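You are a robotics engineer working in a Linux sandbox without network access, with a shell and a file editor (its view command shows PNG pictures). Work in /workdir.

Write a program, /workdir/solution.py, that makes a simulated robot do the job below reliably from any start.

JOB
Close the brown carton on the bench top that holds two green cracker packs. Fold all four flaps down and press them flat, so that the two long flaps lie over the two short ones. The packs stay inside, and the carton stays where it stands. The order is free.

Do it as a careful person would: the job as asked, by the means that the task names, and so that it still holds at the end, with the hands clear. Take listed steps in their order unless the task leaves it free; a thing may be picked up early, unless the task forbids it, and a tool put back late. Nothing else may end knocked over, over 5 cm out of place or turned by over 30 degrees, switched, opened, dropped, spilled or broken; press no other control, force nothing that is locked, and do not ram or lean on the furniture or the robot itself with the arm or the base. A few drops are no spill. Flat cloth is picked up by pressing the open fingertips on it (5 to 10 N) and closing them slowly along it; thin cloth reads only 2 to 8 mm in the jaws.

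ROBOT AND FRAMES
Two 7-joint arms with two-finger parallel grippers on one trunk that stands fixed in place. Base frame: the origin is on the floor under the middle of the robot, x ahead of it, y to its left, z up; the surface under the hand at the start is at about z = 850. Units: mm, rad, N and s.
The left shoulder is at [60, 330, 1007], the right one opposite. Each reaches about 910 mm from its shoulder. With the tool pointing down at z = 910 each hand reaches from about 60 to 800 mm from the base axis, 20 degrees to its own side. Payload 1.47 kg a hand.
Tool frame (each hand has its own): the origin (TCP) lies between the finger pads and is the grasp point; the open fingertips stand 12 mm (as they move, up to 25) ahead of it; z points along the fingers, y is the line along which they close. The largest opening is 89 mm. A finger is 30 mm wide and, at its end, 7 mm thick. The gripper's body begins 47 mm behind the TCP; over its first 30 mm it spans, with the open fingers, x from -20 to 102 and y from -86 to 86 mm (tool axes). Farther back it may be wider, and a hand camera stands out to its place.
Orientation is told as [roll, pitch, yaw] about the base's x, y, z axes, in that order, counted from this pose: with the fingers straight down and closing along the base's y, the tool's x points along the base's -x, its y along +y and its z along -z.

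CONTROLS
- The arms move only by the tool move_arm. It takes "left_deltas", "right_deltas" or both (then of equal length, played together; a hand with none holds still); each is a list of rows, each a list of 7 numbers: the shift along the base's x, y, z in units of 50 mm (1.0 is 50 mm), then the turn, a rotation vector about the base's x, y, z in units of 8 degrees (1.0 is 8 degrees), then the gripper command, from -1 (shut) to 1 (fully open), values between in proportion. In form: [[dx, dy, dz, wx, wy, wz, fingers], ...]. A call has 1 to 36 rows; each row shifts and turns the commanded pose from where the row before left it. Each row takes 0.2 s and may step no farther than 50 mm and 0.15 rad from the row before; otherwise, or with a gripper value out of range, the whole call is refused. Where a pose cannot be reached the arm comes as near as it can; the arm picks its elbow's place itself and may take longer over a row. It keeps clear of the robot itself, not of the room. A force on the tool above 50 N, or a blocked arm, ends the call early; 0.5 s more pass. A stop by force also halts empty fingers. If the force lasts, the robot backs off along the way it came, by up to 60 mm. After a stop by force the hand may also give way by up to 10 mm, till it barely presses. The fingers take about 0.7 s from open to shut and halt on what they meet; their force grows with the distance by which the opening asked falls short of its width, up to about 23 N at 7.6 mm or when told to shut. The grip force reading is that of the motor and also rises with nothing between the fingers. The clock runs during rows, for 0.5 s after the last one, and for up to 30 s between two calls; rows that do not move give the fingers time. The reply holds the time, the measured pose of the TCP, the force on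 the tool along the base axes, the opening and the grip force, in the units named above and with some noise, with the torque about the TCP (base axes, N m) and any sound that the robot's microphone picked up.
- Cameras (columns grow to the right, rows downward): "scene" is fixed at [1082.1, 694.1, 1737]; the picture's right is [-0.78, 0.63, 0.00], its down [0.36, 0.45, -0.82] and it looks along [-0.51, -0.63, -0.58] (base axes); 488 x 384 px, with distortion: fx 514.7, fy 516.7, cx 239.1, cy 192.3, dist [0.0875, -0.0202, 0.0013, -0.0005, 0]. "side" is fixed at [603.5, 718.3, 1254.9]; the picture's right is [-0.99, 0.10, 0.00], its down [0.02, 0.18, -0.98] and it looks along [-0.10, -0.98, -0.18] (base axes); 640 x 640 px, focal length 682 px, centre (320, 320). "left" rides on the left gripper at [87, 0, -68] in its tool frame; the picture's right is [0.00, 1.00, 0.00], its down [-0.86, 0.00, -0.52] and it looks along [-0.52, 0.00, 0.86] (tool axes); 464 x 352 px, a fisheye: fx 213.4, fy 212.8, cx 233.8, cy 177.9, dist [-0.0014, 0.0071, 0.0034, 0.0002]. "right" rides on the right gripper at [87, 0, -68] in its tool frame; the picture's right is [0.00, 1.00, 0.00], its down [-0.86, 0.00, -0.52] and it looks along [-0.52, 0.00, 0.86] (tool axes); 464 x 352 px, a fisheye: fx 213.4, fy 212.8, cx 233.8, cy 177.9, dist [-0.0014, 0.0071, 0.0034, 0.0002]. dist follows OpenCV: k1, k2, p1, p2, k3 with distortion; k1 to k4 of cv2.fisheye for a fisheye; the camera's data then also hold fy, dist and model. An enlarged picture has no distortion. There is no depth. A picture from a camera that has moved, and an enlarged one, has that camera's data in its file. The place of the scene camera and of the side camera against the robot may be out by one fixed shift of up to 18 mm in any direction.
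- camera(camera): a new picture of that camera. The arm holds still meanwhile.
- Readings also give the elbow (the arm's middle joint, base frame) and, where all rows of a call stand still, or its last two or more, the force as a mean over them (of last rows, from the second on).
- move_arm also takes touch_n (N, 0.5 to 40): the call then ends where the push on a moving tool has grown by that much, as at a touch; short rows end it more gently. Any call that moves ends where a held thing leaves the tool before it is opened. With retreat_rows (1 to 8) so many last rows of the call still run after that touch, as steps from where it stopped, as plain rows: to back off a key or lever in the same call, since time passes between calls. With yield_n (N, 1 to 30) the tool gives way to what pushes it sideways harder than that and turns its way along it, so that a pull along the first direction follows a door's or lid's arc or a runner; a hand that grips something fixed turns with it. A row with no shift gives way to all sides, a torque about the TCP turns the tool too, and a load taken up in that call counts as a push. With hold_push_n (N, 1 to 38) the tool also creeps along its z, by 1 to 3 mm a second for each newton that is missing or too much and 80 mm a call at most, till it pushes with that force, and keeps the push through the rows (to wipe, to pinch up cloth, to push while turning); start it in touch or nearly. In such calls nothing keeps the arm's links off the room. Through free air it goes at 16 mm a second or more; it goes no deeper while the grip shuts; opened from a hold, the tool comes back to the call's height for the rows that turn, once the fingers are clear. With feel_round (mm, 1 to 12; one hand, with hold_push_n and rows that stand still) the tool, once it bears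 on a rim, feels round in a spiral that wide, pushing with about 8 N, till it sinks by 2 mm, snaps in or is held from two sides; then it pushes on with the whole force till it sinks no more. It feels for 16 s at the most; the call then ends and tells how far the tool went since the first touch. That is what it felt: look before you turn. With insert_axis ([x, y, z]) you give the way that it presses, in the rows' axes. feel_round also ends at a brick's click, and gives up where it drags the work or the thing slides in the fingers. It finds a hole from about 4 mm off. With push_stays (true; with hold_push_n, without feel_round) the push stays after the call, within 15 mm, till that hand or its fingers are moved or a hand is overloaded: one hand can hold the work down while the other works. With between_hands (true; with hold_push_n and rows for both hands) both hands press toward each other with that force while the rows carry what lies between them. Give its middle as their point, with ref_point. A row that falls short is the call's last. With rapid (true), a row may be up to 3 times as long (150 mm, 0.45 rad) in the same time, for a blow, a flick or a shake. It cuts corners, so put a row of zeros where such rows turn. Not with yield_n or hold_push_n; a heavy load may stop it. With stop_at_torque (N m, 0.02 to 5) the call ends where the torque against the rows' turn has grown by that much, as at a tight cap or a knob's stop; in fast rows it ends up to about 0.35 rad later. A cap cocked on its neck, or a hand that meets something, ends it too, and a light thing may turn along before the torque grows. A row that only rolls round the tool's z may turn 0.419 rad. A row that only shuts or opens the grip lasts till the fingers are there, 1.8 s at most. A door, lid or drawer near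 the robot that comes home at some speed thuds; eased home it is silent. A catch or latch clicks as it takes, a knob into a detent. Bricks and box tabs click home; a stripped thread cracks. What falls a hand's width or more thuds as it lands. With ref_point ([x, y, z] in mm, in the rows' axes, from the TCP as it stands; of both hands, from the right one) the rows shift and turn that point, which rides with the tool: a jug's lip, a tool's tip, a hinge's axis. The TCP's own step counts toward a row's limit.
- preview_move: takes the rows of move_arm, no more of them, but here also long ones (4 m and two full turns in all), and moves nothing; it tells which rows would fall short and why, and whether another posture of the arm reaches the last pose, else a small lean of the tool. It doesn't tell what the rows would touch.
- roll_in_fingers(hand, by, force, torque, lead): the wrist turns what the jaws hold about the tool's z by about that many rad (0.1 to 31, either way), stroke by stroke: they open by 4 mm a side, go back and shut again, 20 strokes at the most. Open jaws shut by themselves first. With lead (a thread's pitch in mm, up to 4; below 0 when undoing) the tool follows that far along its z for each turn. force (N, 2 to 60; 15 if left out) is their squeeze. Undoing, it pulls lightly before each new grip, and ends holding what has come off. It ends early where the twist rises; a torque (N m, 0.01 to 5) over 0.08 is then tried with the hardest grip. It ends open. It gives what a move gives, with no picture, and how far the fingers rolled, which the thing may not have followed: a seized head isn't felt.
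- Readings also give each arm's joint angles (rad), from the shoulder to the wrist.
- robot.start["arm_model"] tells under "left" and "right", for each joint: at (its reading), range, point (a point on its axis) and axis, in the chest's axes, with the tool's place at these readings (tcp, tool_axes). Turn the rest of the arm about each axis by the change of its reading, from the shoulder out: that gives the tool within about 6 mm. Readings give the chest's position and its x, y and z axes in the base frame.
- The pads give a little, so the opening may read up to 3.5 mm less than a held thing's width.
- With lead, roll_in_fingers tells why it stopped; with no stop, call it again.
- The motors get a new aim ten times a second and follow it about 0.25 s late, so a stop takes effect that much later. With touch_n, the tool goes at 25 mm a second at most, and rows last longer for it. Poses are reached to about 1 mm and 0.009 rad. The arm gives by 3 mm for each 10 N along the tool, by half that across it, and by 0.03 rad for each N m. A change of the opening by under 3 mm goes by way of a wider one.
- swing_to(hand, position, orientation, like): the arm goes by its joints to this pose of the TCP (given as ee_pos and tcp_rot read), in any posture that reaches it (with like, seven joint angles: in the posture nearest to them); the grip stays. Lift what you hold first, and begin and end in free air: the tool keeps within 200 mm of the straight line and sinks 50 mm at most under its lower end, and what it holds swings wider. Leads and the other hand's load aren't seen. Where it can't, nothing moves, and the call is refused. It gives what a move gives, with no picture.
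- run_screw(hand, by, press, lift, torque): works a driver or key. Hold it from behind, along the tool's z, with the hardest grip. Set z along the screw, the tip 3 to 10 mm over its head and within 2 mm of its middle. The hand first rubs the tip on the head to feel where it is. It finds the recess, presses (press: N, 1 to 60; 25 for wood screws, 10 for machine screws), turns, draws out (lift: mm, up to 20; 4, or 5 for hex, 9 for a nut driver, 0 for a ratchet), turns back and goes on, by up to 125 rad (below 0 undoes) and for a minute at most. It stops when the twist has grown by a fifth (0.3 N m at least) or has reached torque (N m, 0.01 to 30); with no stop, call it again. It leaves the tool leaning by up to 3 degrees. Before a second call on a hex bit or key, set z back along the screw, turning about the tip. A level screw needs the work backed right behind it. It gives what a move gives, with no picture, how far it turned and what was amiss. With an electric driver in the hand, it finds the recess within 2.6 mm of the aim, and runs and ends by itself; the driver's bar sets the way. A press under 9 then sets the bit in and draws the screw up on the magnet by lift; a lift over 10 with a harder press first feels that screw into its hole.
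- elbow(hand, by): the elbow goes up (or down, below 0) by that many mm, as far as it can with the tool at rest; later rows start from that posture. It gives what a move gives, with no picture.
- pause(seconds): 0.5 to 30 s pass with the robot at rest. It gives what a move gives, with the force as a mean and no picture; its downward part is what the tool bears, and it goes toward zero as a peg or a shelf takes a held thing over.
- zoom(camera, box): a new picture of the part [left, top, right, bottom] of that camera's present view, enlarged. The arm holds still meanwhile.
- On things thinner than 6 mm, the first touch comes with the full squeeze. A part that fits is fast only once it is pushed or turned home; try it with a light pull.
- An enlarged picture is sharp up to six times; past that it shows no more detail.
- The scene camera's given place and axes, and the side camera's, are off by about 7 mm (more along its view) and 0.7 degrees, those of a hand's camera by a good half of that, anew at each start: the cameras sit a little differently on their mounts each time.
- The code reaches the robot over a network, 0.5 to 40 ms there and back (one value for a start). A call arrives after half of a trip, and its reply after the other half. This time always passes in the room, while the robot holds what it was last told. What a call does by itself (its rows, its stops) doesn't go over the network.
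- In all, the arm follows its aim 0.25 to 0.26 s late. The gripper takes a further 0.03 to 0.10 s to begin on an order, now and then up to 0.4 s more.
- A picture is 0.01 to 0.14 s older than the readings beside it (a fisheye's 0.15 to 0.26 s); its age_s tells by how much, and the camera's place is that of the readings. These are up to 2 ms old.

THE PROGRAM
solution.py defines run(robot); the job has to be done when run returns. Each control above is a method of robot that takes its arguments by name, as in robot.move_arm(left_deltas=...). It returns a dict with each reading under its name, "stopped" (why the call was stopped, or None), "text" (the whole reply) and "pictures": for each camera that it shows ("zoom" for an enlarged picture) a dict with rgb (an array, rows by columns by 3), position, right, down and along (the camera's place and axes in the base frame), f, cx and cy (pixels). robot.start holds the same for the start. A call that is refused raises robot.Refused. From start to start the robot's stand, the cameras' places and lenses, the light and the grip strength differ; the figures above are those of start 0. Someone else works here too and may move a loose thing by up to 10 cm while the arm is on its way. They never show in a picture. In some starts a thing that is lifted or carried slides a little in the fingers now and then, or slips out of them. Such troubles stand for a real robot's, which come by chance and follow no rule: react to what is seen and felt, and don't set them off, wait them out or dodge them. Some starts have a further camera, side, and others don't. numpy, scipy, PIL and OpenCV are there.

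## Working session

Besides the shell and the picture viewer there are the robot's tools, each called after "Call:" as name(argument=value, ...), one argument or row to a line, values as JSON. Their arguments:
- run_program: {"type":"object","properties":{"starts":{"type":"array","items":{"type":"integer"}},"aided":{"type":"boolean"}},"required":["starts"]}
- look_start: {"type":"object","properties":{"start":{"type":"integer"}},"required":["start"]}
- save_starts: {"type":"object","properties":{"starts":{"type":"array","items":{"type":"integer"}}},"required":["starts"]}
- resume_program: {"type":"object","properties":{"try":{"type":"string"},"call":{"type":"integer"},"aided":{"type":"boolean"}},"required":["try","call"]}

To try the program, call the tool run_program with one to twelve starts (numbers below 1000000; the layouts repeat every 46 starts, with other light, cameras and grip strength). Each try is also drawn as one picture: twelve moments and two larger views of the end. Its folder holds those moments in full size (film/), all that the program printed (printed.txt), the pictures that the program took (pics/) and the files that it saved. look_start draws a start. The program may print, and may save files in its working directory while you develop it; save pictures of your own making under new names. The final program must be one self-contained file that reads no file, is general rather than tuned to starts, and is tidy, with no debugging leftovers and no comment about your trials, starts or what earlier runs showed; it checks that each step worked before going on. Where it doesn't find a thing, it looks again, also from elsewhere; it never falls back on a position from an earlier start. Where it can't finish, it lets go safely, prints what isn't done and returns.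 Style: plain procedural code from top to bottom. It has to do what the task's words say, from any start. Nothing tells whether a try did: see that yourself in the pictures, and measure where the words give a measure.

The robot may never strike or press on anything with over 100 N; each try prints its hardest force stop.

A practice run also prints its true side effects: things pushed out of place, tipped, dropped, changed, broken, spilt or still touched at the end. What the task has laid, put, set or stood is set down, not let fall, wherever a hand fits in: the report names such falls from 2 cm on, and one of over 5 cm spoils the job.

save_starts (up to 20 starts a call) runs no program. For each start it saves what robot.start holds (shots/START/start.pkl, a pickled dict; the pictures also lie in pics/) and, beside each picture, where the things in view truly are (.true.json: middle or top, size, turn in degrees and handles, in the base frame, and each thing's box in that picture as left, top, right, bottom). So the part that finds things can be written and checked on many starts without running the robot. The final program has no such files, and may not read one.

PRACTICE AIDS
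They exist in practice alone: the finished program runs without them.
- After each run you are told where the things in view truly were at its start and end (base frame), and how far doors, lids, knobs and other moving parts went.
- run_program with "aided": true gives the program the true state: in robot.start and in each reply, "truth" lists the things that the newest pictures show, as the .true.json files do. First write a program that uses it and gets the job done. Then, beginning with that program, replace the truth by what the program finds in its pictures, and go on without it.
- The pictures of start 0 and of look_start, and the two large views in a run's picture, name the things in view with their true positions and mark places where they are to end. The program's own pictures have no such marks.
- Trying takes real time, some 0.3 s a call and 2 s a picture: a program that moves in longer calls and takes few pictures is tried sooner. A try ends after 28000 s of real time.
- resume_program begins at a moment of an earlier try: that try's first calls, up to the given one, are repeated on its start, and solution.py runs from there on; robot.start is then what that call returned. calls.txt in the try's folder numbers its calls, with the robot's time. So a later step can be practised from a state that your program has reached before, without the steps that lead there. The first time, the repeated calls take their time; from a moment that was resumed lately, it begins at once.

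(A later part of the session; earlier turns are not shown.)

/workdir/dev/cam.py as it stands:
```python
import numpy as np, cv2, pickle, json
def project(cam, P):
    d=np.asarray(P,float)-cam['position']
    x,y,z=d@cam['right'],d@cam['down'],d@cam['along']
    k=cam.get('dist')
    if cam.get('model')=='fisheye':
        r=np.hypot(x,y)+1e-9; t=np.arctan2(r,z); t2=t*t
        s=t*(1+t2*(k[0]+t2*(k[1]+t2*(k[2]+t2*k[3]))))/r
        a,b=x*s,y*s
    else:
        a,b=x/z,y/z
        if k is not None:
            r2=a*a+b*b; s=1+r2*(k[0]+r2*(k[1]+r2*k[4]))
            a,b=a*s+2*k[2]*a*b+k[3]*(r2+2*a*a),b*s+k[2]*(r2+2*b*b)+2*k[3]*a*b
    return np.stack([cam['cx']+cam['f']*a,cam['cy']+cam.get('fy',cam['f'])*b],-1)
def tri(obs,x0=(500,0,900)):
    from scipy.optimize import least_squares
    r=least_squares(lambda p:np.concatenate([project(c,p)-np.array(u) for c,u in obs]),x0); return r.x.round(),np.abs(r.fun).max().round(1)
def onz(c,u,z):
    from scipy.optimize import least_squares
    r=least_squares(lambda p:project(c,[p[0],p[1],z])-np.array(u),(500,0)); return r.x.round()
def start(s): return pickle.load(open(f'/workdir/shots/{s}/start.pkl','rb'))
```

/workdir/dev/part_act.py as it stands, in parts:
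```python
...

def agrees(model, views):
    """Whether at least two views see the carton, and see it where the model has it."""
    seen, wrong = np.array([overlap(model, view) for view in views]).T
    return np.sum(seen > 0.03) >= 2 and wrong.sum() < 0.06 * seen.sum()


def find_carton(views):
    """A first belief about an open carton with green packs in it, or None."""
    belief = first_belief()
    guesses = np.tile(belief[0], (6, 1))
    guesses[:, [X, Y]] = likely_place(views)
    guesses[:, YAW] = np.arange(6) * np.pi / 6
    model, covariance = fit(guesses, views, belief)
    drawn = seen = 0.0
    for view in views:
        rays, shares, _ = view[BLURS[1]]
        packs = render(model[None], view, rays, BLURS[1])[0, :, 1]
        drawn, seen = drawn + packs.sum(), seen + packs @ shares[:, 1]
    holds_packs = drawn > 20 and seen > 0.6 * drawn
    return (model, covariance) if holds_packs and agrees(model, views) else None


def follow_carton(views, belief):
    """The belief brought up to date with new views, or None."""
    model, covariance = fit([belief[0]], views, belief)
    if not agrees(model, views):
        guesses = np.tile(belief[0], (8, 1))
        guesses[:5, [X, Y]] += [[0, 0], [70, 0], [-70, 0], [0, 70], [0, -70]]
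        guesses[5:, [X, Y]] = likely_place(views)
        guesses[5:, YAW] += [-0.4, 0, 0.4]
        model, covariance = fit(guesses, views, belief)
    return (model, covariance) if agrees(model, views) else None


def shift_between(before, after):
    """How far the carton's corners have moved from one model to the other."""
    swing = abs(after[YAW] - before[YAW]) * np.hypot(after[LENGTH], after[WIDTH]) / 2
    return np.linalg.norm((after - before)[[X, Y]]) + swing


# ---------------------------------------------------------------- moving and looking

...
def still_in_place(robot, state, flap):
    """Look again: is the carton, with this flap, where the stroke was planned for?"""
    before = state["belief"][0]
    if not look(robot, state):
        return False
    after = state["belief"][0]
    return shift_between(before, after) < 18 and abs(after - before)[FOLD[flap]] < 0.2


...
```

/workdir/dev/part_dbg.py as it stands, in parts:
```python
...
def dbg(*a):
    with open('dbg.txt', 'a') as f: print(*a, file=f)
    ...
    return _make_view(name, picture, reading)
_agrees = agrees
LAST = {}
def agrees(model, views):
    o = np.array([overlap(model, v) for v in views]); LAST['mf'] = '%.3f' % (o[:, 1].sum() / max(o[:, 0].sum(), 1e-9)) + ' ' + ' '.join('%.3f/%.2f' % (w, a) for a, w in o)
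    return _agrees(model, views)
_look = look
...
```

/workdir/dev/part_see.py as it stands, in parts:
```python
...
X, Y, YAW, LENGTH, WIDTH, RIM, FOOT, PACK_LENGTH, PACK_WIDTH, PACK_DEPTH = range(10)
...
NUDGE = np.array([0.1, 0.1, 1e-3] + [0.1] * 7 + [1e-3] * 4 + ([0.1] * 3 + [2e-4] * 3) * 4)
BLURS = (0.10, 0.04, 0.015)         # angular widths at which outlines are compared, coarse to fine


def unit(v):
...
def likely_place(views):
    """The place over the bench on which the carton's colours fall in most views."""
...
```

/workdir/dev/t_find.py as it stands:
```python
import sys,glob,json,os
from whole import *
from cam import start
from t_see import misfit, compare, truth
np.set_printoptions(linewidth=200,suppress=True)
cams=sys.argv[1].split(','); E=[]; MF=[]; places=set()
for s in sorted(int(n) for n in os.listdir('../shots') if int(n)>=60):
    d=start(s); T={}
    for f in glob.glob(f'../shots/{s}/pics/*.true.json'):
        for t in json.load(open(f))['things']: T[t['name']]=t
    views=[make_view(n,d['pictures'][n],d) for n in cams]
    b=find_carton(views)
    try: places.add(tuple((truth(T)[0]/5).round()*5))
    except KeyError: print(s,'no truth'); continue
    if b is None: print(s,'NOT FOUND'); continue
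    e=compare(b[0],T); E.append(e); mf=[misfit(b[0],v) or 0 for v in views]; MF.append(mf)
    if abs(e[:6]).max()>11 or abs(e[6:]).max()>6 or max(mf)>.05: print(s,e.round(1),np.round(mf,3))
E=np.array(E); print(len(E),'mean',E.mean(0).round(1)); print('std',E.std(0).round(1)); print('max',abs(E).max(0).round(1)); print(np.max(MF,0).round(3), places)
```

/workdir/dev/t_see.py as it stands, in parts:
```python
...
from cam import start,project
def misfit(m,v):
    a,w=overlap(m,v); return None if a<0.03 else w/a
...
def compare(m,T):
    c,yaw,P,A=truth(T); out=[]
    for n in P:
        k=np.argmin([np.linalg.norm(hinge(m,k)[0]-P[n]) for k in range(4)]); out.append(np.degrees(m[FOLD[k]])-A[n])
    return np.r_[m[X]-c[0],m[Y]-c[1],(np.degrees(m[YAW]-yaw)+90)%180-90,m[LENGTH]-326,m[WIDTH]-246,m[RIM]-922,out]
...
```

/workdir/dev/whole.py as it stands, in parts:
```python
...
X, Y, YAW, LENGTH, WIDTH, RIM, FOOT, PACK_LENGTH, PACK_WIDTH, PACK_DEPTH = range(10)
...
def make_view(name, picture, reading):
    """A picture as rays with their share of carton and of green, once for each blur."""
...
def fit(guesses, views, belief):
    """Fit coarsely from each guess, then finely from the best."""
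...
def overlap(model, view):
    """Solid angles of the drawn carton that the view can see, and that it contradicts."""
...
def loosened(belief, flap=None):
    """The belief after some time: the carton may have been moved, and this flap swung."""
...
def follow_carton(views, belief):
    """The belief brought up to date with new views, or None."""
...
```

Call:
run_program(
  starts=[5324,900362,303,5326,314,70342],
  aided=true,
)

```text
start 5324: the program ran to its end; ended at 147 s after 88 calls; force stops 0; side effects: none; picture: runs/019_start5324/film.png
truly, at the start (base frame, mm): spare carton left flap middle [733.0, 111.0, 983.0], turned to 7.0 degrees (shut -90.0, open 60.0); spare carton right flap middle [495.0, -127.0, 983.0], turned to 5.0 degrees (shut -90.0, open 60.0); spare carton front flap middle [502.0, 102.0, 977.0], turned to 35.2 degrees (shut -90.0, open 60.0); spare carton back flap middle [703.0, -98.0, 988.0], turned to 4.0 degrees (shut -90.0, open 60.0); cracker pack middle [566.0, -56.0, 881.0], turned -45.0 degrees; spare carton middle [613.0, -9.0, 886.0], turned -135.0 degrees; cracker pack middle [665.0, 43.0, 881.0], turned -45.0 degrees; cookie pack middle [358.0, -546.0, 1092.0], turned -138.0 degrees
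truly, at the end (base frame, mm): spare carton left flap middle [686.0, 63.0, 922.0], turned to -90.0 degrees (shut -90.0, open 60.0); spare carton right flap middle [543.0, -80.0, 922.0], turned to -90.0 degrees (shut -90.0, open 60.0); spare carton front flap middle [571.0, 35.0, 927.0], turned to -90.0 degrees (shut -90.0, open 60.0); spare carton back flap middle [658.0, -52.0, 927.0], turned to -90.0 degrees (shut -90.0, open 60.0); cookie pack middle [358.0, -546.0, 1092.0], turned -138.0 degrees; crisp bag middle [357.0, -592.0, 1351.0], turned -120.0 degrees; cookie pack middle [402.0, -590.0, 1092.0], turned -134.0 degrees
truly, parts that move: spare carton left flap turns from -90 (shut) to 60 (open) degrees: 7 at the start, -90 to 7 on the way, -90 at the end; spare carton right flap turns from -90 (shut) to 60 (open) degrees: 5 at the start, -90 to 5 on the way, -90 at the end; spare carton front flap turns from -90 (shut) to 60 (open) degrees: 35.2 at the start, -90 to 35.6 on the way, -90 at the end; spare carton back flap turns from -90 (shut) to 60 (open) degrees: 4 at the start, -90 to 4.1 on the way, -90 at the end
The carton is closed, with the long flaps flat over the short ones.

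start 900362: the program ran to its end; ended at 149 s after 89 calls; force stops 0; side effects: none; picture: runs/019_start900362/film.png
truly, at the start (base frame, mm): spare carton left flap middle [769.0, 146.0, 983.0], turned to 7.0 degrees (shut -90.0, open 60.0); spare carton right flap middle [530.0, -92.0, 983.0], turned to 5.0 degrees (shut -90.0, open 60.0); spare carton front flap middle [538.0, 137.0, 977.0], turned to 35.2 degrees (shut -90.0, open 60.0); spare carton back flap middle [738.0, -63.0, 988.0], turned to 4.0 degrees (shut -90.0, open 60.0); cookie pack middle [393.0, -510.0, 1092.0], turned -138.0 degrees; crisp bag middle [392.0, -556.0, 1351.0], turned -120.0 degrees; cookie pack middle [437.0, -555.0, 1092.0], turned -134.0 degrees
truly, at the end (base frame, mm): spare carton left flap middle [721.0, 98.0, 922.0], turned to -90.0 degrees (shut -90.0, open 60.0); spare carton right flap middle [578.0, -45.0, 922.0], turned to -90.0 degrees (shut -90.0, open 60.0); spare carton front flap middle [606.0, 70.0, 927.0], turned to -90.0 degrees (shut -90.0, open 60.0); spare carton back flap middle [693.0, -17.0, 927.0], turned to -90.0 degrees (shut -90.0, open 60.0); cookie pack middle [393.0, -510.0, 1092.0], turned -138.0 degrees; crisp bag middle [392.0, -556.0, 1351.0], turned -120.0 degrees; cookie pack middle [437.0, -555.0, 1092.0], turned -134.0 degrees
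truly, parts that move: spare carton left flap turns from -90 (shut) to 60 (open) degrees: 7 at the start, -90 to 7 on the way, -90 at the end; spare carton right flap turns from -90 (shut) to 60 (open) degrees: 5 at the start, -90 to 5 on the way, -90 at the end; spare carton front flap turns from -90 (shut) to 60 (open) degrees: 35.2 at the start, -90 to 35.6 on the way, -90 at the end; spare carton back flap turns from -90 (shut) to 60 (open) degrees: 4 at the start, -90 to 4.1 on the way, -90 at the end
The carton is closed, with the long flaps flat over the short ones.

start 303: the program ran to its end; ended at 154 s after 87 calls; force stops 0; side effects: none; picture: runs/019_start303/film.png
truly, at the start (base frame, mm): spare carton left flap middle [769.0, 76.0, 983.0], turned to 7.0 degrees (shut -90.0, open 60.0); spare carton right flap middle [530.0, -162.0, 983.0], turned to 5.0 degrees (shut -90.0, open 60.0); spare carton front flap middle [538.0, 67.0, 977.0], turned to 35.2 degrees (shut -90.0, open 60.0); spare carton back flap middle [738.0, -133.0, 988.0], turned to 4.0 degrees (shut -90.0, open 60.0); cracker pack middle [601.0, -92.0, 881.0], turned -45.0 degrees
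truly, at the end (base frame, mm): spare carton left flap middle [721.0, 27.0, 922.0], turned to -90.0 degrees (shut -90.0, open 60.0); spare carton right flap middle [578.0, -115.0, 922.0], turned to -90.0 degrees (shut -90.0, open 60.0); spare carton front flap middle [606.0, -1.0, 927.0], turned to -90.0 degrees (shut -90.0, open 60.0); spare carton back flap middle [693.0, -88.0, 927.0], turned to -90.0 degrees (shut -90.0, open 60.0); cookie pack middle [394.0, -581.0, 1092.0], turned -138.0 degrees; crisp bag middle [393.0, -627.0, 1351.0], turned -120.0 degrees
truly, parts that move: spare carton left flap turns from -90 (shut) to 60 (open) degrees: 7 at the start, -90 to 7 on the way, -90 at the end; spare carton right flap turns from -90 (shut) to 60 (open) degrees: 5 at the start, -90 to 5 on the way, -90 at the end; spare carton front flap turns from -90 (shut) to 60 (open) degrees: 35.2 at the start, -90 to 35.7 on the way, -90 at the end; spare carton back flap turns from -90 (shut) to 60 (open) degrees: 4 at the start, -90 to 4.1 on the way, -90 at the end
The carton is closed, with the long flaps flat over the short ones.

start 5326: the program ran to its end; ended at 145 s after 88 calls; force stops 0; side effects: none; picture: runs/019_start5326/film.png
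truly, at the start (base frame, mm): spare carton left flap middle [733.0, 111.0, 983.0], turned to 7.0 degrees (shut -90.0, open 60.0); spare carton right flap middle [495.0, -127.0, 983.0], turned to 5.0 degrees (shut -90.0, open 60.0); spare carton front flap middle [502.0, 102.0, 977.0], turned to 35.2 degrees (shut -90.0, open 60.0); spare carton back flap middle [703.0, -98.0, 988.0], turned to 4.0 degrees (shut -90.0, open 60.0); cookie pack middle [358.0, -546.0, 1092.0], turned -138.0 degrees; cracker pack middle [566.0, -56.0, 881.0], turned -45.0 degrees; crisp bag middle [357.0, -592.0, 1351.0], turned -120.0 degrees; cookie pack middle [402.0, -590.0, 1092.0], turned -134.0 degrees
truly, at the end (base frame, mm): spare carton left flap middle [685.0, 63.0, 922.0], turned to -90.0 degrees (shut -90.0, open 60.0); spare carton right flap middle [543.0, -80.0, 922.0], turned to -90.0 degrees (shut -90.0, open 60.0); spare carton front flap middle [570.0, 35.0, 927.0], turned to -90.0 degrees (shut -90.0, open 60.0); spare carton back flap middle [657.0, -52.0, 927.0], turned to -90.0 degrees (shut -90.0, open 60.0); cookie pack middle [358.0, -546.0, 1092.0], turned -138.0 degrees; crisp bag middle [357.0, -592.0, 1351.0], turned -120.0 degrees; cookie pack middle [402.0, -590.0, 1092.0], turned -134.0 degrees
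truly, parts that move: spare carton left flap turns from -90 (shut) to 60 (open) degrees: 7 at the start, -90 to 7 on the way, -90 at the end; spare carton right flap turns from -90 (shut) to 60 (open) degrees: 5 at the start, -90 to 5 on the way, -90 at the end; spare carton front flap turns from -90 (shut) to 60 (open) degrees: 35.2 at the start, -90 to 35.6 on the way, -90 at the end; spare carton back flap turns from -90 (shut) to 60 (open) degrees: 4 at the start, -90 to 4.1 on the way, -90 at the end
The carton is closed, with the long flaps flat over the short ones.

start 314: the program ran to its end; ended at 149 s after 87 calls; force stops 0; side effects: none; picture: runs/019_start314/film.png
truly, at the start (base frame, mm): spare carton left flap middle [733.0, 111.0, 983.0], turned to 7.0 degrees (shut -90.0, open 60.0); spare carton right flap middle [495.0, -127.0, 983.0], turned to 5.0 degrees (shut -90.0, open 60.0); spare carton front flap middle [502.0, 102.0, 977.0], turned to 35.2 degrees (shut -90.0, open 60.0); spare carton back flap middle [703.0, -98.0, 988.0], turned to 4.0 degrees (shut -90.0, open 60.0); cracker pack middle [566.0, -56.0, 881.0], turned -45.0 degrees; cookie pack middle [358.0, -546.0, 1092.0], turned -138.0 degrees
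truly, at the end (base frame, mm): spare carton left flap middle [685.0, 63.0, 922.0], turned to -90.0 degrees (shut -90.0, open 60.0); spare carton right flap middle [543.0, -80.0, 922.0], turned to -90.0 degrees (shut -90.0, open 60.0); spare carton front flap middle [571.0, 35.0, 927.0], turned to -90.0 degrees (shut -90.0, open 60.0); spare carton back flap middle [657.0, -52.0, 927.0], turned to -90.0 degrees (shut -90.0, open 60.0); cookie pack middle [358.0, -546.0, 1092.0], turned -138.0 degrees; crisp bag middle [357.0, -592.0, 1351.0], turned -120.0 degrees; cookie pack middle [402.0, -590.0, 1092.0], turned -134.0 degrees
truly, parts that move: spare carton left flap turns from -90 (shut) to 60 (open) degrees: 7 at the start, -90 to 7 on the way, -90 at the end; spare carton right flap turns from -90 (shut) to 60 (open) degrees: 5 at the start, -90 to 5 on the way, -90 at the end; spare carton front flap turns from -90 (shut) to 60 (open) degrees: 35.2 at the start, -90 to 35.6 on the way, -90 at the end; spare carton back flap turns from -90 (shut) to 60 (open) degrees: 4 at the start, -90 to 4.1 on the way, -90 at the end
The carton is closed, with the long flaps flat over the short ones.

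start 70342: the program ran to its end; ended at 143 s after 87 calls; force stops 0; side effects: none; picture: runs/019_start70342/film.png
truly, at the start (base frame, mm): spare carton left flap middle [733.0, 111.0, 983.0], turned to 7.0 degrees (shut -90.0, open 60.0); spare carton right flap middle [495.0, -127.0, 983.0], turned to 5.0 degrees (shut -90.0, open 60.0); spare carton front flap middle [502.0, 102.0, 977.0], turned to 35.2 degrees (shut -90.0, open 60.0); spare carton back flap middle [703.0, -98.0, 988.0], turned to 4.0 degrees (shut -90.0, open 60.0); cracker pack middle [566.0, -56.0, 881.0], turned -45.0 degrees; spare carton middle [613.0, -9.0, 886.0], turned -135.0 degrees; cookie pack middle [358.0, -546.0, 1092.0], turned -138.0 degrees
truly, at the end (base frame, mm): spare carton left flap middle [685.0, 63.0, 922.0], turned to -90.0 degrees (shut -90.0, open 60.0); spare carton right flap middle [543.0, -80.0, 922.0], turned to -90.0 degrees (shut -90.0, open 60.0); spare carton front flap middle [571.0, 35.0, 927.0], turned to -90.0 degrees (shut -90.0, open 60.0); spare carton back flap middle [657.0, -52.0, 927.0], turned to -90.0 degrees (shut -90.0, open 60.0); cookie pack middle [358.0, -546.0, 1092.0], turned -138.0 degrees; crisp bag middle [357.0, -592.0, 1351.0], turned -120.0 degrees; cookie pack middle [402.0, -590.0, 1092.0], turned -134.0 degrees
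truly, parts that move: spare carton left flap turns from -90 (shut) to 60 (open) degrees: 7 at the start, -90 to 7 on the way, -90 at the end; spare carton right flap turns from -90 (shut) to 60 (open) degrees: 5 at the start, -90 to 5 on the way, -90 at the end; spare carton front flap turns from -90 (shut) to 60 (open) degrees: 35.2 at the start, -90 to 35.6 on the way, -90 at the end; spare carton back flap turns from -90 (shut) to 60 (open) degrees: 4 at the start, -90 to 4.1 on the way, -90 at the end
The carton is closed, with the long flaps flat over the short ones.
```

```bash
cd /workdir; for s in 5324 900362; do grep "^look" runs/019_start$s/dbg.txt | sed -E 's/true \[[^]]*\]//' | cut -c1-200; echo; done; python3 - <<'EOF'
import glob,re,numpy as np
E=[];M=[]
for f in glob.glob('runs/019*/dbg.txt'):
    for l in open(f):
        if l.startswith('look') and 'err' in l:
            E.append([float(x) for x in l.split('err')[1].strip()[1:-1].split()]); M.append(float(l.split()[3]))
E=np.array(E); print(E.min(0),E.max(0),max(M))
EOF
```

```text
look 9.2 True 0.012 0.000/0.38 0.003/0.42 0.011/0.17 0.000/0.19 3.8s  [7.0, 5.0, 35.2, 4.0] err [ 1.5  1.2  0.  -1.8 -5.7  3.   0.4 -0.5 -0.5 -1.2]
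look 15.7 True 0.010 0.000/0.38 0.003/1.05 0.012/0.14 2.5s  [7.0, 5.0, 35.2, 4.0] err [-0.5  3.3 -0.2 -2.8 -6.7  5.   0.7  0.5 -0.1 -1.7]
look 23.1 True 0.012 0.001/0.35 0.007/1.05 0.012/0.12 2.4s  [7.0, 5.0, 35.2, 4.0] err [-0.3  3.5 -0.  -3.3 -6.9  5.4  0.6  0.2 -0.  -1.4]
look 39.4 True 0.006 0.000/0.34 0.007/1.52 0.004/0.14 1.5s  [7.0, -90.0, 35.4, 4.0] err [ 2.4  2.4  0.1 -2.8 -6.1  3.7  0.2 -2.8  0.4 -1.7]
look 47.8 True 0.007 0.000/0.93 0.003/0.42 0.008/0.18 1.6s  [7.0, -90.0, 35.4, 4.0] err [ 1.5  3.   0.2 -2.3 -5.7  0.8 -0.4 -2.4 -0.2 -1.2]
look 55.2 True 0.005 0.007/1.65 0.003/0.42 0.002/0.18 1.9s  [7.0, -90.0, 35.4, 4.0] err [ 1.7  3.1  0.3 -2.2 -5.6  1.  -0.1 -2.2 -0.2 -0.9]
look 71.1 True 0.011 0.017/1.56 0.005/0.36 0.001/0.16 2.3s  [-90.0, -90.0, 35.6, 4.1] err [ 0.2  2.4  0.3 -3.2 -4.7  0.8  0.9  0.1  1.4 -0.7]
look 76.3 True 0.012 0.004/0.86 0.005/0.36 0.007/0.16 2.7s  [-90.0, -90.0, 35.6, 4.1] err [ 1.7  3.1  0.3 -3.7 -4.4  0.9  0.8 -1.  -1.5 -0.3]
look 84.8 True 0.012 0.005/0.76 0.005/0.34 0.006/0.16 1.3s  [-90.0, -90.0, 35.6, 4.1] err [ 0.   3.7  0.3 -3.9 -4.2  1.1 -0.3 -1.  -0.2 -1.2]
look 102.8 True 0.006 0.005/1.21 0.001/0.25 0.004/0.12 1.9s  [-90.0, -90.0, -90.0, 4.1] err [-0.7  2.5  0.3 -3.9 -4.1  1.  -0.  -2.8 -1.4 -1.2]
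look 114.8 True 0.009 0.002/0.32 0.008/0.74 0.000/0.03 2.4s  [-90.0, -90.0, -90.0, 4.1] err [ 1.3  3.2  0.1 -4.  -4.   0.6  1.5 -2.5  0.  -2.4]
look 122.9 True 0.009 0.001/0.32 0.016/1.60 0.000/0.02 3.1s  [-90.0, -90.0, -90.0, 4.1] err [ 1.5  3.1  0.1 -4.1 -3.6  0.7  0.9 -2.1 -0.6 -2.7]
look 139.8 True 0.011 0.006/0.23 0.007/0.99 0.001/0.10 2.5s  [-90.0, -90.0, -90.0, -90.0] err [ 3.3  0.9  0.3 -4.2 -3.6  0.8  1.2 -1.3  0.8  1.3]
look 146.6 True 0.015 0.002/0.24 0.003/0.24 0.003/0.11 0.002/0.11 2.2s  [-90.0, -90.0, -90.0, -90.0] err [ 1.2  2.6  0.3 -4.2 -3.6  0.7  1.5 -0.4  3.3  3.4]

look 8.8 True 0.016 0.000/0.35 0.001/0.38 0.013/0.16 0.002/0.18 3.1s  [7.0, 5.0, 35.2, 4.0] err [-2.8 -2.6 -0.3 -3.  -5.8  0.4  1.   1.3 -0.5 -0.7]
look 15.1 True 0.012 0.001/0.34 0.004/1.08 0.014/0.12 1.9s  [7.0, 5.0, 35.2, 4.0] err [-2.5  1.4 -0.5 -3.8 -7.2  3.9  2.2  1.4  1.2 -2.1]
look 22.0 True 0.014 0.000/0.32 0.007/1.08 0.014/0.11 2.0s  [7.0, 5.0, 35.2, 4.0] err [-1.9  1.5 -0.4 -3.8 -7.4  4.2  2.1  0.9  0.8 -1.4]
look 37.9 True 0.008 0.000/0.27 0.006/1.45 0.008/0.15 3.1s  [7.0, -90.0, 35.4, 4.0] err [ 1.4  0.7 -0.2 -1.8 -5.8  2.4  0.8 -2.9  1.  -1.4]
look 49.7 True 0.010 0.001/0.91 0.001/0.38 0.013/0.16 1.1s  [7.0, -90.0, 35.4, 4.0] err [ 1.8  0.3 -0.1  0.5 -4.6 -0.1 -0.1 -1.6 -0.4 -0.1]
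look 56.6 True 0.005 0.004/1.56 0.001/0.37 0.006/0.16 2.8s  [7.0, -90.0, 35.4, 4.0] err [ 1.4  0.8 -0.   0.9 -4.5 -0.4  0.1 -1.6  0.1 -0. ]
look 73.5 True 0.013 0.016/1.50 0.006/0.32 0.004/0.14 1.9s  [-90.0, -90.0, 35.6, 4.1] err [-1.4  0.9  0.  -0.1 -3.4 -0.8  1.2  0.3  2.3 -1. ]
look 78.2 True 0.016 0.005/0.85 0.006/0.32 0.010/0.14 1.6s  [-90.0, -90.0, 35.6, 4.1] err [ 0.8  0.7  0.1 -0.9 -3.2 -0.5  1.4 -0.9 -1.3  0.3]
look 85.6 True 0.014 0.002/0.77 0.005/0.31 0.010/0.14 3.0s  [-90.0, -90.0, 35.6, 4.1] err [-1.1  1.3  0.1 -1.1 -2.9 -0.4 -0.  -1.  -0.2 -0.5]
look 105.1 True 0.008 0.006/1.17 0.002/0.24 0.004/0.10 4.6s  [-90.0, -90.0, -90.0, 4.1] err [-0.9  0.8  0.1 -1.3 -2.9 -0.2 -0.  -2.3  0.  -0.4]
look 118.8 True 0.008 0.002/0.30 0.007/0.75 0.000/0.04 1.8s  [-90.0, -90.0, -90.0, 4.1] err [-1.   2.7 -0.  -1.6 -2.9 -0.1  0.3 -3.3 -0.4 -3. ]
look 126.2 True 0.007 0.002/0.30 0.011/1.56 0.000/0.01 2.0s  [-90.0, -90.0, -90.0, 4.1] err [-0.5  2.3  0.  -1.7 -2.6 -0.  -0.1 -4.2 -0.6 -3.5]
look 142.4 True 0.009 0.004/0.22 0.004/1.00 0.003/0.09 2.0s  [-90.0, -90.0, -90.0, -90.0] err [ 2.5  0.2  0.2 -1.7 -2.3 -0.1  0.3 -0.8  1.7  1.5]
look 148.9 True 0.015 0.001/0.22 0.003/0.21 0.005/0.10 0.001/0.11 2.6s  [-90.0, -90.0, -90.0, -90.0] err [-0.   1.5  0.1 -1.7 -2.3 -0.   0.9 -0.   3.9  3.9]

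[-6.4 -2.6 -0.5 -5.1 -7.4 -0.8 -0.6 -4.2 -1.5 -3.5] [ 4.6  3.7  0.4  0.9 -2.3 10.9  2.8  1.4  4.   4.4] 0.019
```

```bash
cd /workdir/dev; cat > t_wrong.py <<'EOF'
import sys,glob,pickle
from whole import *
from t_see import compare
np.set_printoptions(linewidth=200,suppress=True)
rng=np.random.default_rng(int(sys.argv[1]))
files=sorted(glob.glob('../runs/019*/log.pkl')+glob.glob('../runs/012*/log.pkl'))[int(sys.argv[1])::2]
good=[];bad=[];final=[0,0,0]
for f in files:
    L=pickle.load(open(f,'rb'))
    for i,e in enumerate(L):
        if e[0]!='look' or e[3] is None or rng.random()<0.3: continue
        pics=L[i-e[2]:i]; views=[make_view(*p[1:]) for p in pics]
        T={t['name']:t for t in pics[0][3].get('truth',[])}
        try: compare(e[3][0],T)
        except KeyError: continue
        m=e[3][0].copy(); a=rng.uniform(0,7); r=rng.uniform(60,150); m[X]+=r*np.cos(a); m[Y]+=r*np.sin(a); m[YAW]+=rng.uniform(-.5,.5)
        b=loosened((m,e[3][1]),e[1])
        mm,_=fit([m],views,b); err=compare(mm,T); o=np.array([overlap(mm,v) for v in views]); q=o[:,1].sum()/o[:,0].sum()
        wrong=abs(err[:2]).max()>15 or abs(err[2])>3 or abs(err[6:]).max()>10
        (bad if wrong else good).append(q)
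        if wrong:
            print(f[8:-8],i,'%.3f'%q,err.round(0),flush=True)
            res=follow_carton(views,b)
            if res is None: final[2]+=1
            else:
                err=compare(res[0],T); w=abs(err[:2]).max()>15 or abs(err[2])>3 or abs(err[6:]).max()>10; final[int(w)]+=1
print('good',len(good),max(good),'bad',len(bad),np.sort(bad).round(3),'after multi-start right/wrong/none',final)
EOF
(OMP_NUM_THREADS=1 python3 t_wrong.py 0 > w0.txt 2>&1 &) ; OMP_NUM_THREADS=1 timeout 560 python3 t_wrong.py 1 > w1.txt 2>&1; sleep 20; cat w0.txt w1.txt
```

```text
012_start14 19 0.108 [15. -3. -6.  5. -2. -1.  8.  1.  2.  5.]
012_start14 48 0.077 [  90.  -85.    1.   -2.   -4.    0.    2.   -4. -164.  -70.]
012_start16 44 0.045 [-26.  26.   0.  -2.  -3.   1.   1.  -2.  23. -21.]
012_start18 11 0.036 [ 14.  10.   9.  -2.  -6.  -2.   7. -10.  -6.   6.]
012_start18 23 0.132 [-1. 19.  9. -3. -6.  1.  5.  2. -1. -3.]
012_start18 74 0.227 [  6. -10.  74.  -4.  -2.  -1.   4.   4. -21.   1.]
019_start303 16 0.071 [  7.  32. -43.  -3.  -7.  11.   6. -17.   9. -18.]
019_start303 52 0.134 [ 55. -46.  13.  -3.  -2.   1.   6.  -7.  -9.  33.]
019_start5324 40 0.174 [-30. -22.  24.  -4.  -5.   0. -14. -16.  45. -37.]
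019_start5324 44 0.075 [  89.  -84.    1.   -4.   -4.    1.    3.   -5. -164.  -70.]
019_start5324 52 0.098 [ 76. -73.  -1.  -4.  -3.   1.   2.  -7. -59.  59.]
019_start70342 44 0.058 [  90.  -85.    1.   -3.   -3.    1.    2.   -3. -164.  -70.]
019_start70342 52 0.136 [-14.  -5.  13.  -4.  -3.   1.   2.   1.  -4. -70.]
012_start15 11 0.068 [ 15.  29. -49.  -6.  -7.  10. -20. -17.  11. -18.]
012_start15 36 0.116 [11. 10. -9.  2. -3.  0. 10.  4. 30.  1.]
012_start15 40 0.111 [-42.  -1.  18.  -0.  -3.   1. -75.   5.  13. -39.]
012_start17 23 0.160 [ -0.  18. -36.  -2.  -5.  -0.  13.   4.  -1. -32.]
012_start17 44 0.275 [  34.   -7.  -43.   -3.   -4.    0. -117.    3.  129.   18.]
012_start17 61 0.008 [  0.  -1.   0.  -3.  -3.   0.   6.  -6. -70.  -0.]
012_start19 20 0.056 [19. 22. 24. -3. -7.  4. 13. -8.  3.  2.]
012_start19 32 0.145 [  12.    5.   60.   -3.   -6.    2.   -4. -157.   33.  100.]
019_start314 24 0.109 [ -6.  21.  11.   0.  -4.   0.   7.   1.   5. -27.]
019_start5326 16 0.080 [-14.  38. -24.  -0.  -8.   1.   7.  -3.  26.  -7.]
019_start5326 40 0.163 [  16.  -12.   70.   -3.   -4.    0.  -46. -131.  130.  100.]
019_start5326 44 0.076 [  88.  -86.    1.   -3.   -4.    0.    3.   -5. -164.  -70.]
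good 51 0.016825483593260093 bad 12 [0.008 0.056 0.068 0.076 0.08  0.109 0.111 0.116 0.145 0.16  0.163 0.275] after multi-start right/wrong/none [10, 2, 0]
```

```bash
cd /workdir/dev; sleep 45; tail -3 w0.txt
```

```text
019_start70342 44 0.058 [  90.  -85.    1.   -3.   -3.    1.    2.   -3. -164.  -70.]
019_start70342 52 0.136 [-14.  -5.  13.  -4.  -3.   1.   2.   1.  -4. -70.]
good 61 0.022884004616756708 bad 13 [0.036 0.045 0.058 0.071 0.075 0.077 0.098 0.108 0.132 0.134 0.136 0.174 0.227] after multi-start right/wrong/none [10, 3, 0]
```

```bash
cd /workdir; python3 - <<'EOF'
p='dev/part_act.py'
s=open(p).read()
old=s[s.index('def agrees'):s.index('def find_carton')]
new='''def misfit(model, views):
    """Share of the drawn carton that the views contradict; 1 unless at least two of them see it."""
    seen, wrong = np.array([overlap(model, view) for view in views]).T
    return wrong.sum() / seen.sum() if np.sum(seen > 0.03) >= 2 else 1.0


def has_moved(before, after):
    """Whether the carton's corners lie elsewhere in one model than in the other."""
    swing = abs(after[YAW] - before[YAW]) * np.hypot(after[LENGTH], after[WIDTH]) / 2
    return np.linalg.norm((after - before)[[X, Y]]) + swing > 18


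'''
s=s.replace(old,new)
s=s.replace("if holds_packs and agrees(model, views) else None","if holds_packs and misfit(model, views) < MISFIT else None")
old=s[s.index('def follow_carton'):s.index('# ---------------------------------------------------------------- moving and looking')]
new='''def follow_carton(views, belief):
    """The belief brought up to date with new views, or None. A moved carton is sought more widely."""
    found = fit([belief[0]], views, belief)
    if has_moved(belief[0], found[0]) or misfit(found[0], views) > MISFIT / 2:
        guesses = np.tile(belief[0], (7, 1))
        guesses[:4, [X, Y]] += [[70, 0], [-70, 0], [0, 70], [0, -70]]
        guesses[4:, [X, Y]] = likely_place(views)
        guesses[4:, YAW] += [-0.4, 0, 0.4]
        found = min(found, fit(guesses, views, belief), key=lambda other: misfit(other[0], views))
    return found if misfit(found[0], views) < MISFIT else None


'''
s=s.replace(old,new)
s=s.replace("return shift_between(before, after) < 18 and abs","return not has_moved(before, after) and abs")
open(p,'w').write(s)
p='dev/part_see.py'
s=open(p).read()
s=s.replace("coarse to fine\n","coarse to fine\nMISFIT = 0.05                       # share of the carton that the pictures may contradict\n")
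open(p,'w').write(s)
p='dev/part_dbg.py'
s=open(p).read()
s=s.replace("_agrees = agrees","_misfit = misfit").replace("def agrees(","def misfit(").replace("return _agrees(","return _misfit(")
open(p,'w').write(s)
p='dev/t_wrong.py'
s=open(p).read()
old=s[s.index("        mm,_=fit"):]
new='''        res=follow_carton(views,b)
        if res is None: final[2]+=1; print(f[8:-8],i,'none',round(r),flush=True); continue
        err=compare(res[0],T); w=abs(err[:2]).max()>15 or abs(err[2])>3 or abs(err[6:]).max()>10; final[int(w)]+=1
        if w: print(f[8:-8],i,e[1],'%.3f'%misfit(res[0],views),round(r),err.round(0),flush=True)
print('right/wrong/none',final)
'''
open(p,'w').write(s.replace(old,new))
EOF
cat dev/part_see.py dev/part_act.py > dev/whole.py; cd dev; (OMP_NUM_THREADS=1 python3 t_wrong.py 0 > w0.txt 2>&1 &) ; OMP_NUM_THREADS=1 timeout 540 python3 t_wrong.py 1 > w1.txt 2>&1; sleep 30; cat w0.txt w1.txt
```

```text
right/wrong/none [63, 0, 0]
```

```bash
cd /workdir/dev; sleep 60; cat w0.txt; pgrep -f t_wrong; (OMP_NUM_THREADS=1 python3 t_find.py left,right,scene > f3.txt 2>&1 &) ; OMP_NUM_THREADS=1 timeout 500 python3 t_find.py left,right,scene,side > f4.txt 2>&1; cat w0.txt; cat f3.txt f4.txt | cut -c1-150
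```

```text
right/wrong/none [74, 0, 0]
right/wrong/none [74, 0, 0]
303 [-6.5  0.3 -0.  -1.9 -5.3  5.2  0.6 -0.3  0.1 -1.7] [0.001 0.001 0.064]
314 [ 1.5 -1.5  0.  -1.8 -5.2  0.6  3.4  0.4  0.3 -1.1] [0.004 0.001 0.077]
5324 [-1.6  1.1  0.  -4.  -7.7  4.9  1.  -0.2 -1.  -1.4] [0.002 0.002 0.069]
5326 [-2.8 -4.2 -0.2 -3.9 -6.1  2.4  0.8 -0.1 -0.2 -1.6] [0.002 0.    0.074]
5329 [-5.4 -0.2 -0.2 -1.8 -6.6  3.8  4.9  0.4  0.6 -0.8] [0.004 0.001 0.065]
5334 [-6.  -5.3 -0.3 -6.8 -8.5  3.2  0.8 -0.4 -0.3 -0.9] [0.001 0.001 0.066]
70342 [ -3.5   0.1  -0.2  -2.6  -9.6   6.9   0.    0.3  -1.9 -16.2] [0.002 0.002 0.004]
70349 [-0.7  1.3 -0.3 -2.8 -6.3 -0.1  0.6 -0.3 -0.2 -1.1] [0.    0.001 0.07 ]
900362 [-7.7 -6.1 -0.2 -6.3 -6.8  1.6  0.9  0.7 -0.6 -1.3] [0.002 0.001 0.085]
900374 [-11.8  -1.9  -0.1  -2.9  -7.2   4.7   0.3   0.8   0.1  -2.1] [0.012 0.    0.004]
80 mean [-1.6 -0.8 -0.1 -2.  -5.5  0.9  0.9 -0.  -0.2 -1.8]
std [3.3 2.6 0.2 2.1 1.7 3.  1.1 0.4 0.7 1.8]
max [11.8  6.1  0.7  7.1  9.9  8.8  5.4  1.1  3.5 16.2]
[0.012 0.003 0.085] {(np.float64(650.0), np.float64(25.0), np.float64(920.0)), (np.float64(615.0), np.float64(-10.0), np.float64(920.0)), (np.float64(
303 [-7.4 -0.2 -0.1 -3.  -6.   5.5  0.2 -0.3  0.1 -1.8] [0.001 0.001 0.064 0.007]
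314 [ 1.9 -1.2  0.1 -1.8 -4.8 -0.1  2.7  0.4  0.4 -1.1] [0.004 0.001 0.077 0.003]
5324 [ 1.1  1.7  0.  -1.9 -6.   2.9  1.3 -0.2 -1.  -1.1] [0.002 0.002 0.067 0.   ]
5326 [-0.6 -3.  -0.2 -1.4 -4.4 -0.   1.  -0.1 -0.2 -1.5] [0.002 0.    0.073 0.008]
5329 [-3.4 -0.3 -0.3 -2.6 -5.4  2.1  0.3  0.4  0.5 -0.6] [0.004 0.001 0.068 0.003]
5334 [-4.  -4.6 -0.3 -4.9 -7.1  1.5  0.8 -0.4 -0.3 -0.7] [0.001 0.001 0.066 0.   ]
70349 [-0.6  1.5 -0.3 -2.7 -6.2 -0.5  0.7 -0.3 -0.2 -1.2] [0.    0.001 0.07  0.01 ]
900362 [-5.  -5.4 -0.2 -3.9 -5.6 -0.5  1.1  0.6 -0.6 -1.1] [0.003 0.001 0.085 0.012]
80 mean [-1.1 -0.7 -0.1 -1.7 -4.9  0.3  0.8 -0.  -0.1 -1.3]
std [2.9 2.4 0.2 1.6 1.1 2.7 0.9 0.4 0.5 0.6]
max [10.1  6.   0.6  5.1  8.3  8.1  4.8  0.8  1.6  3. ]
[0.012 0.003 0.085 0.05 ] {(np.float64(650.0), np.float64(25.0), np.float64(920.0)), (np.float64(615.0), np.float64(-10.0), np.float64(920.0)), (np.fl
```

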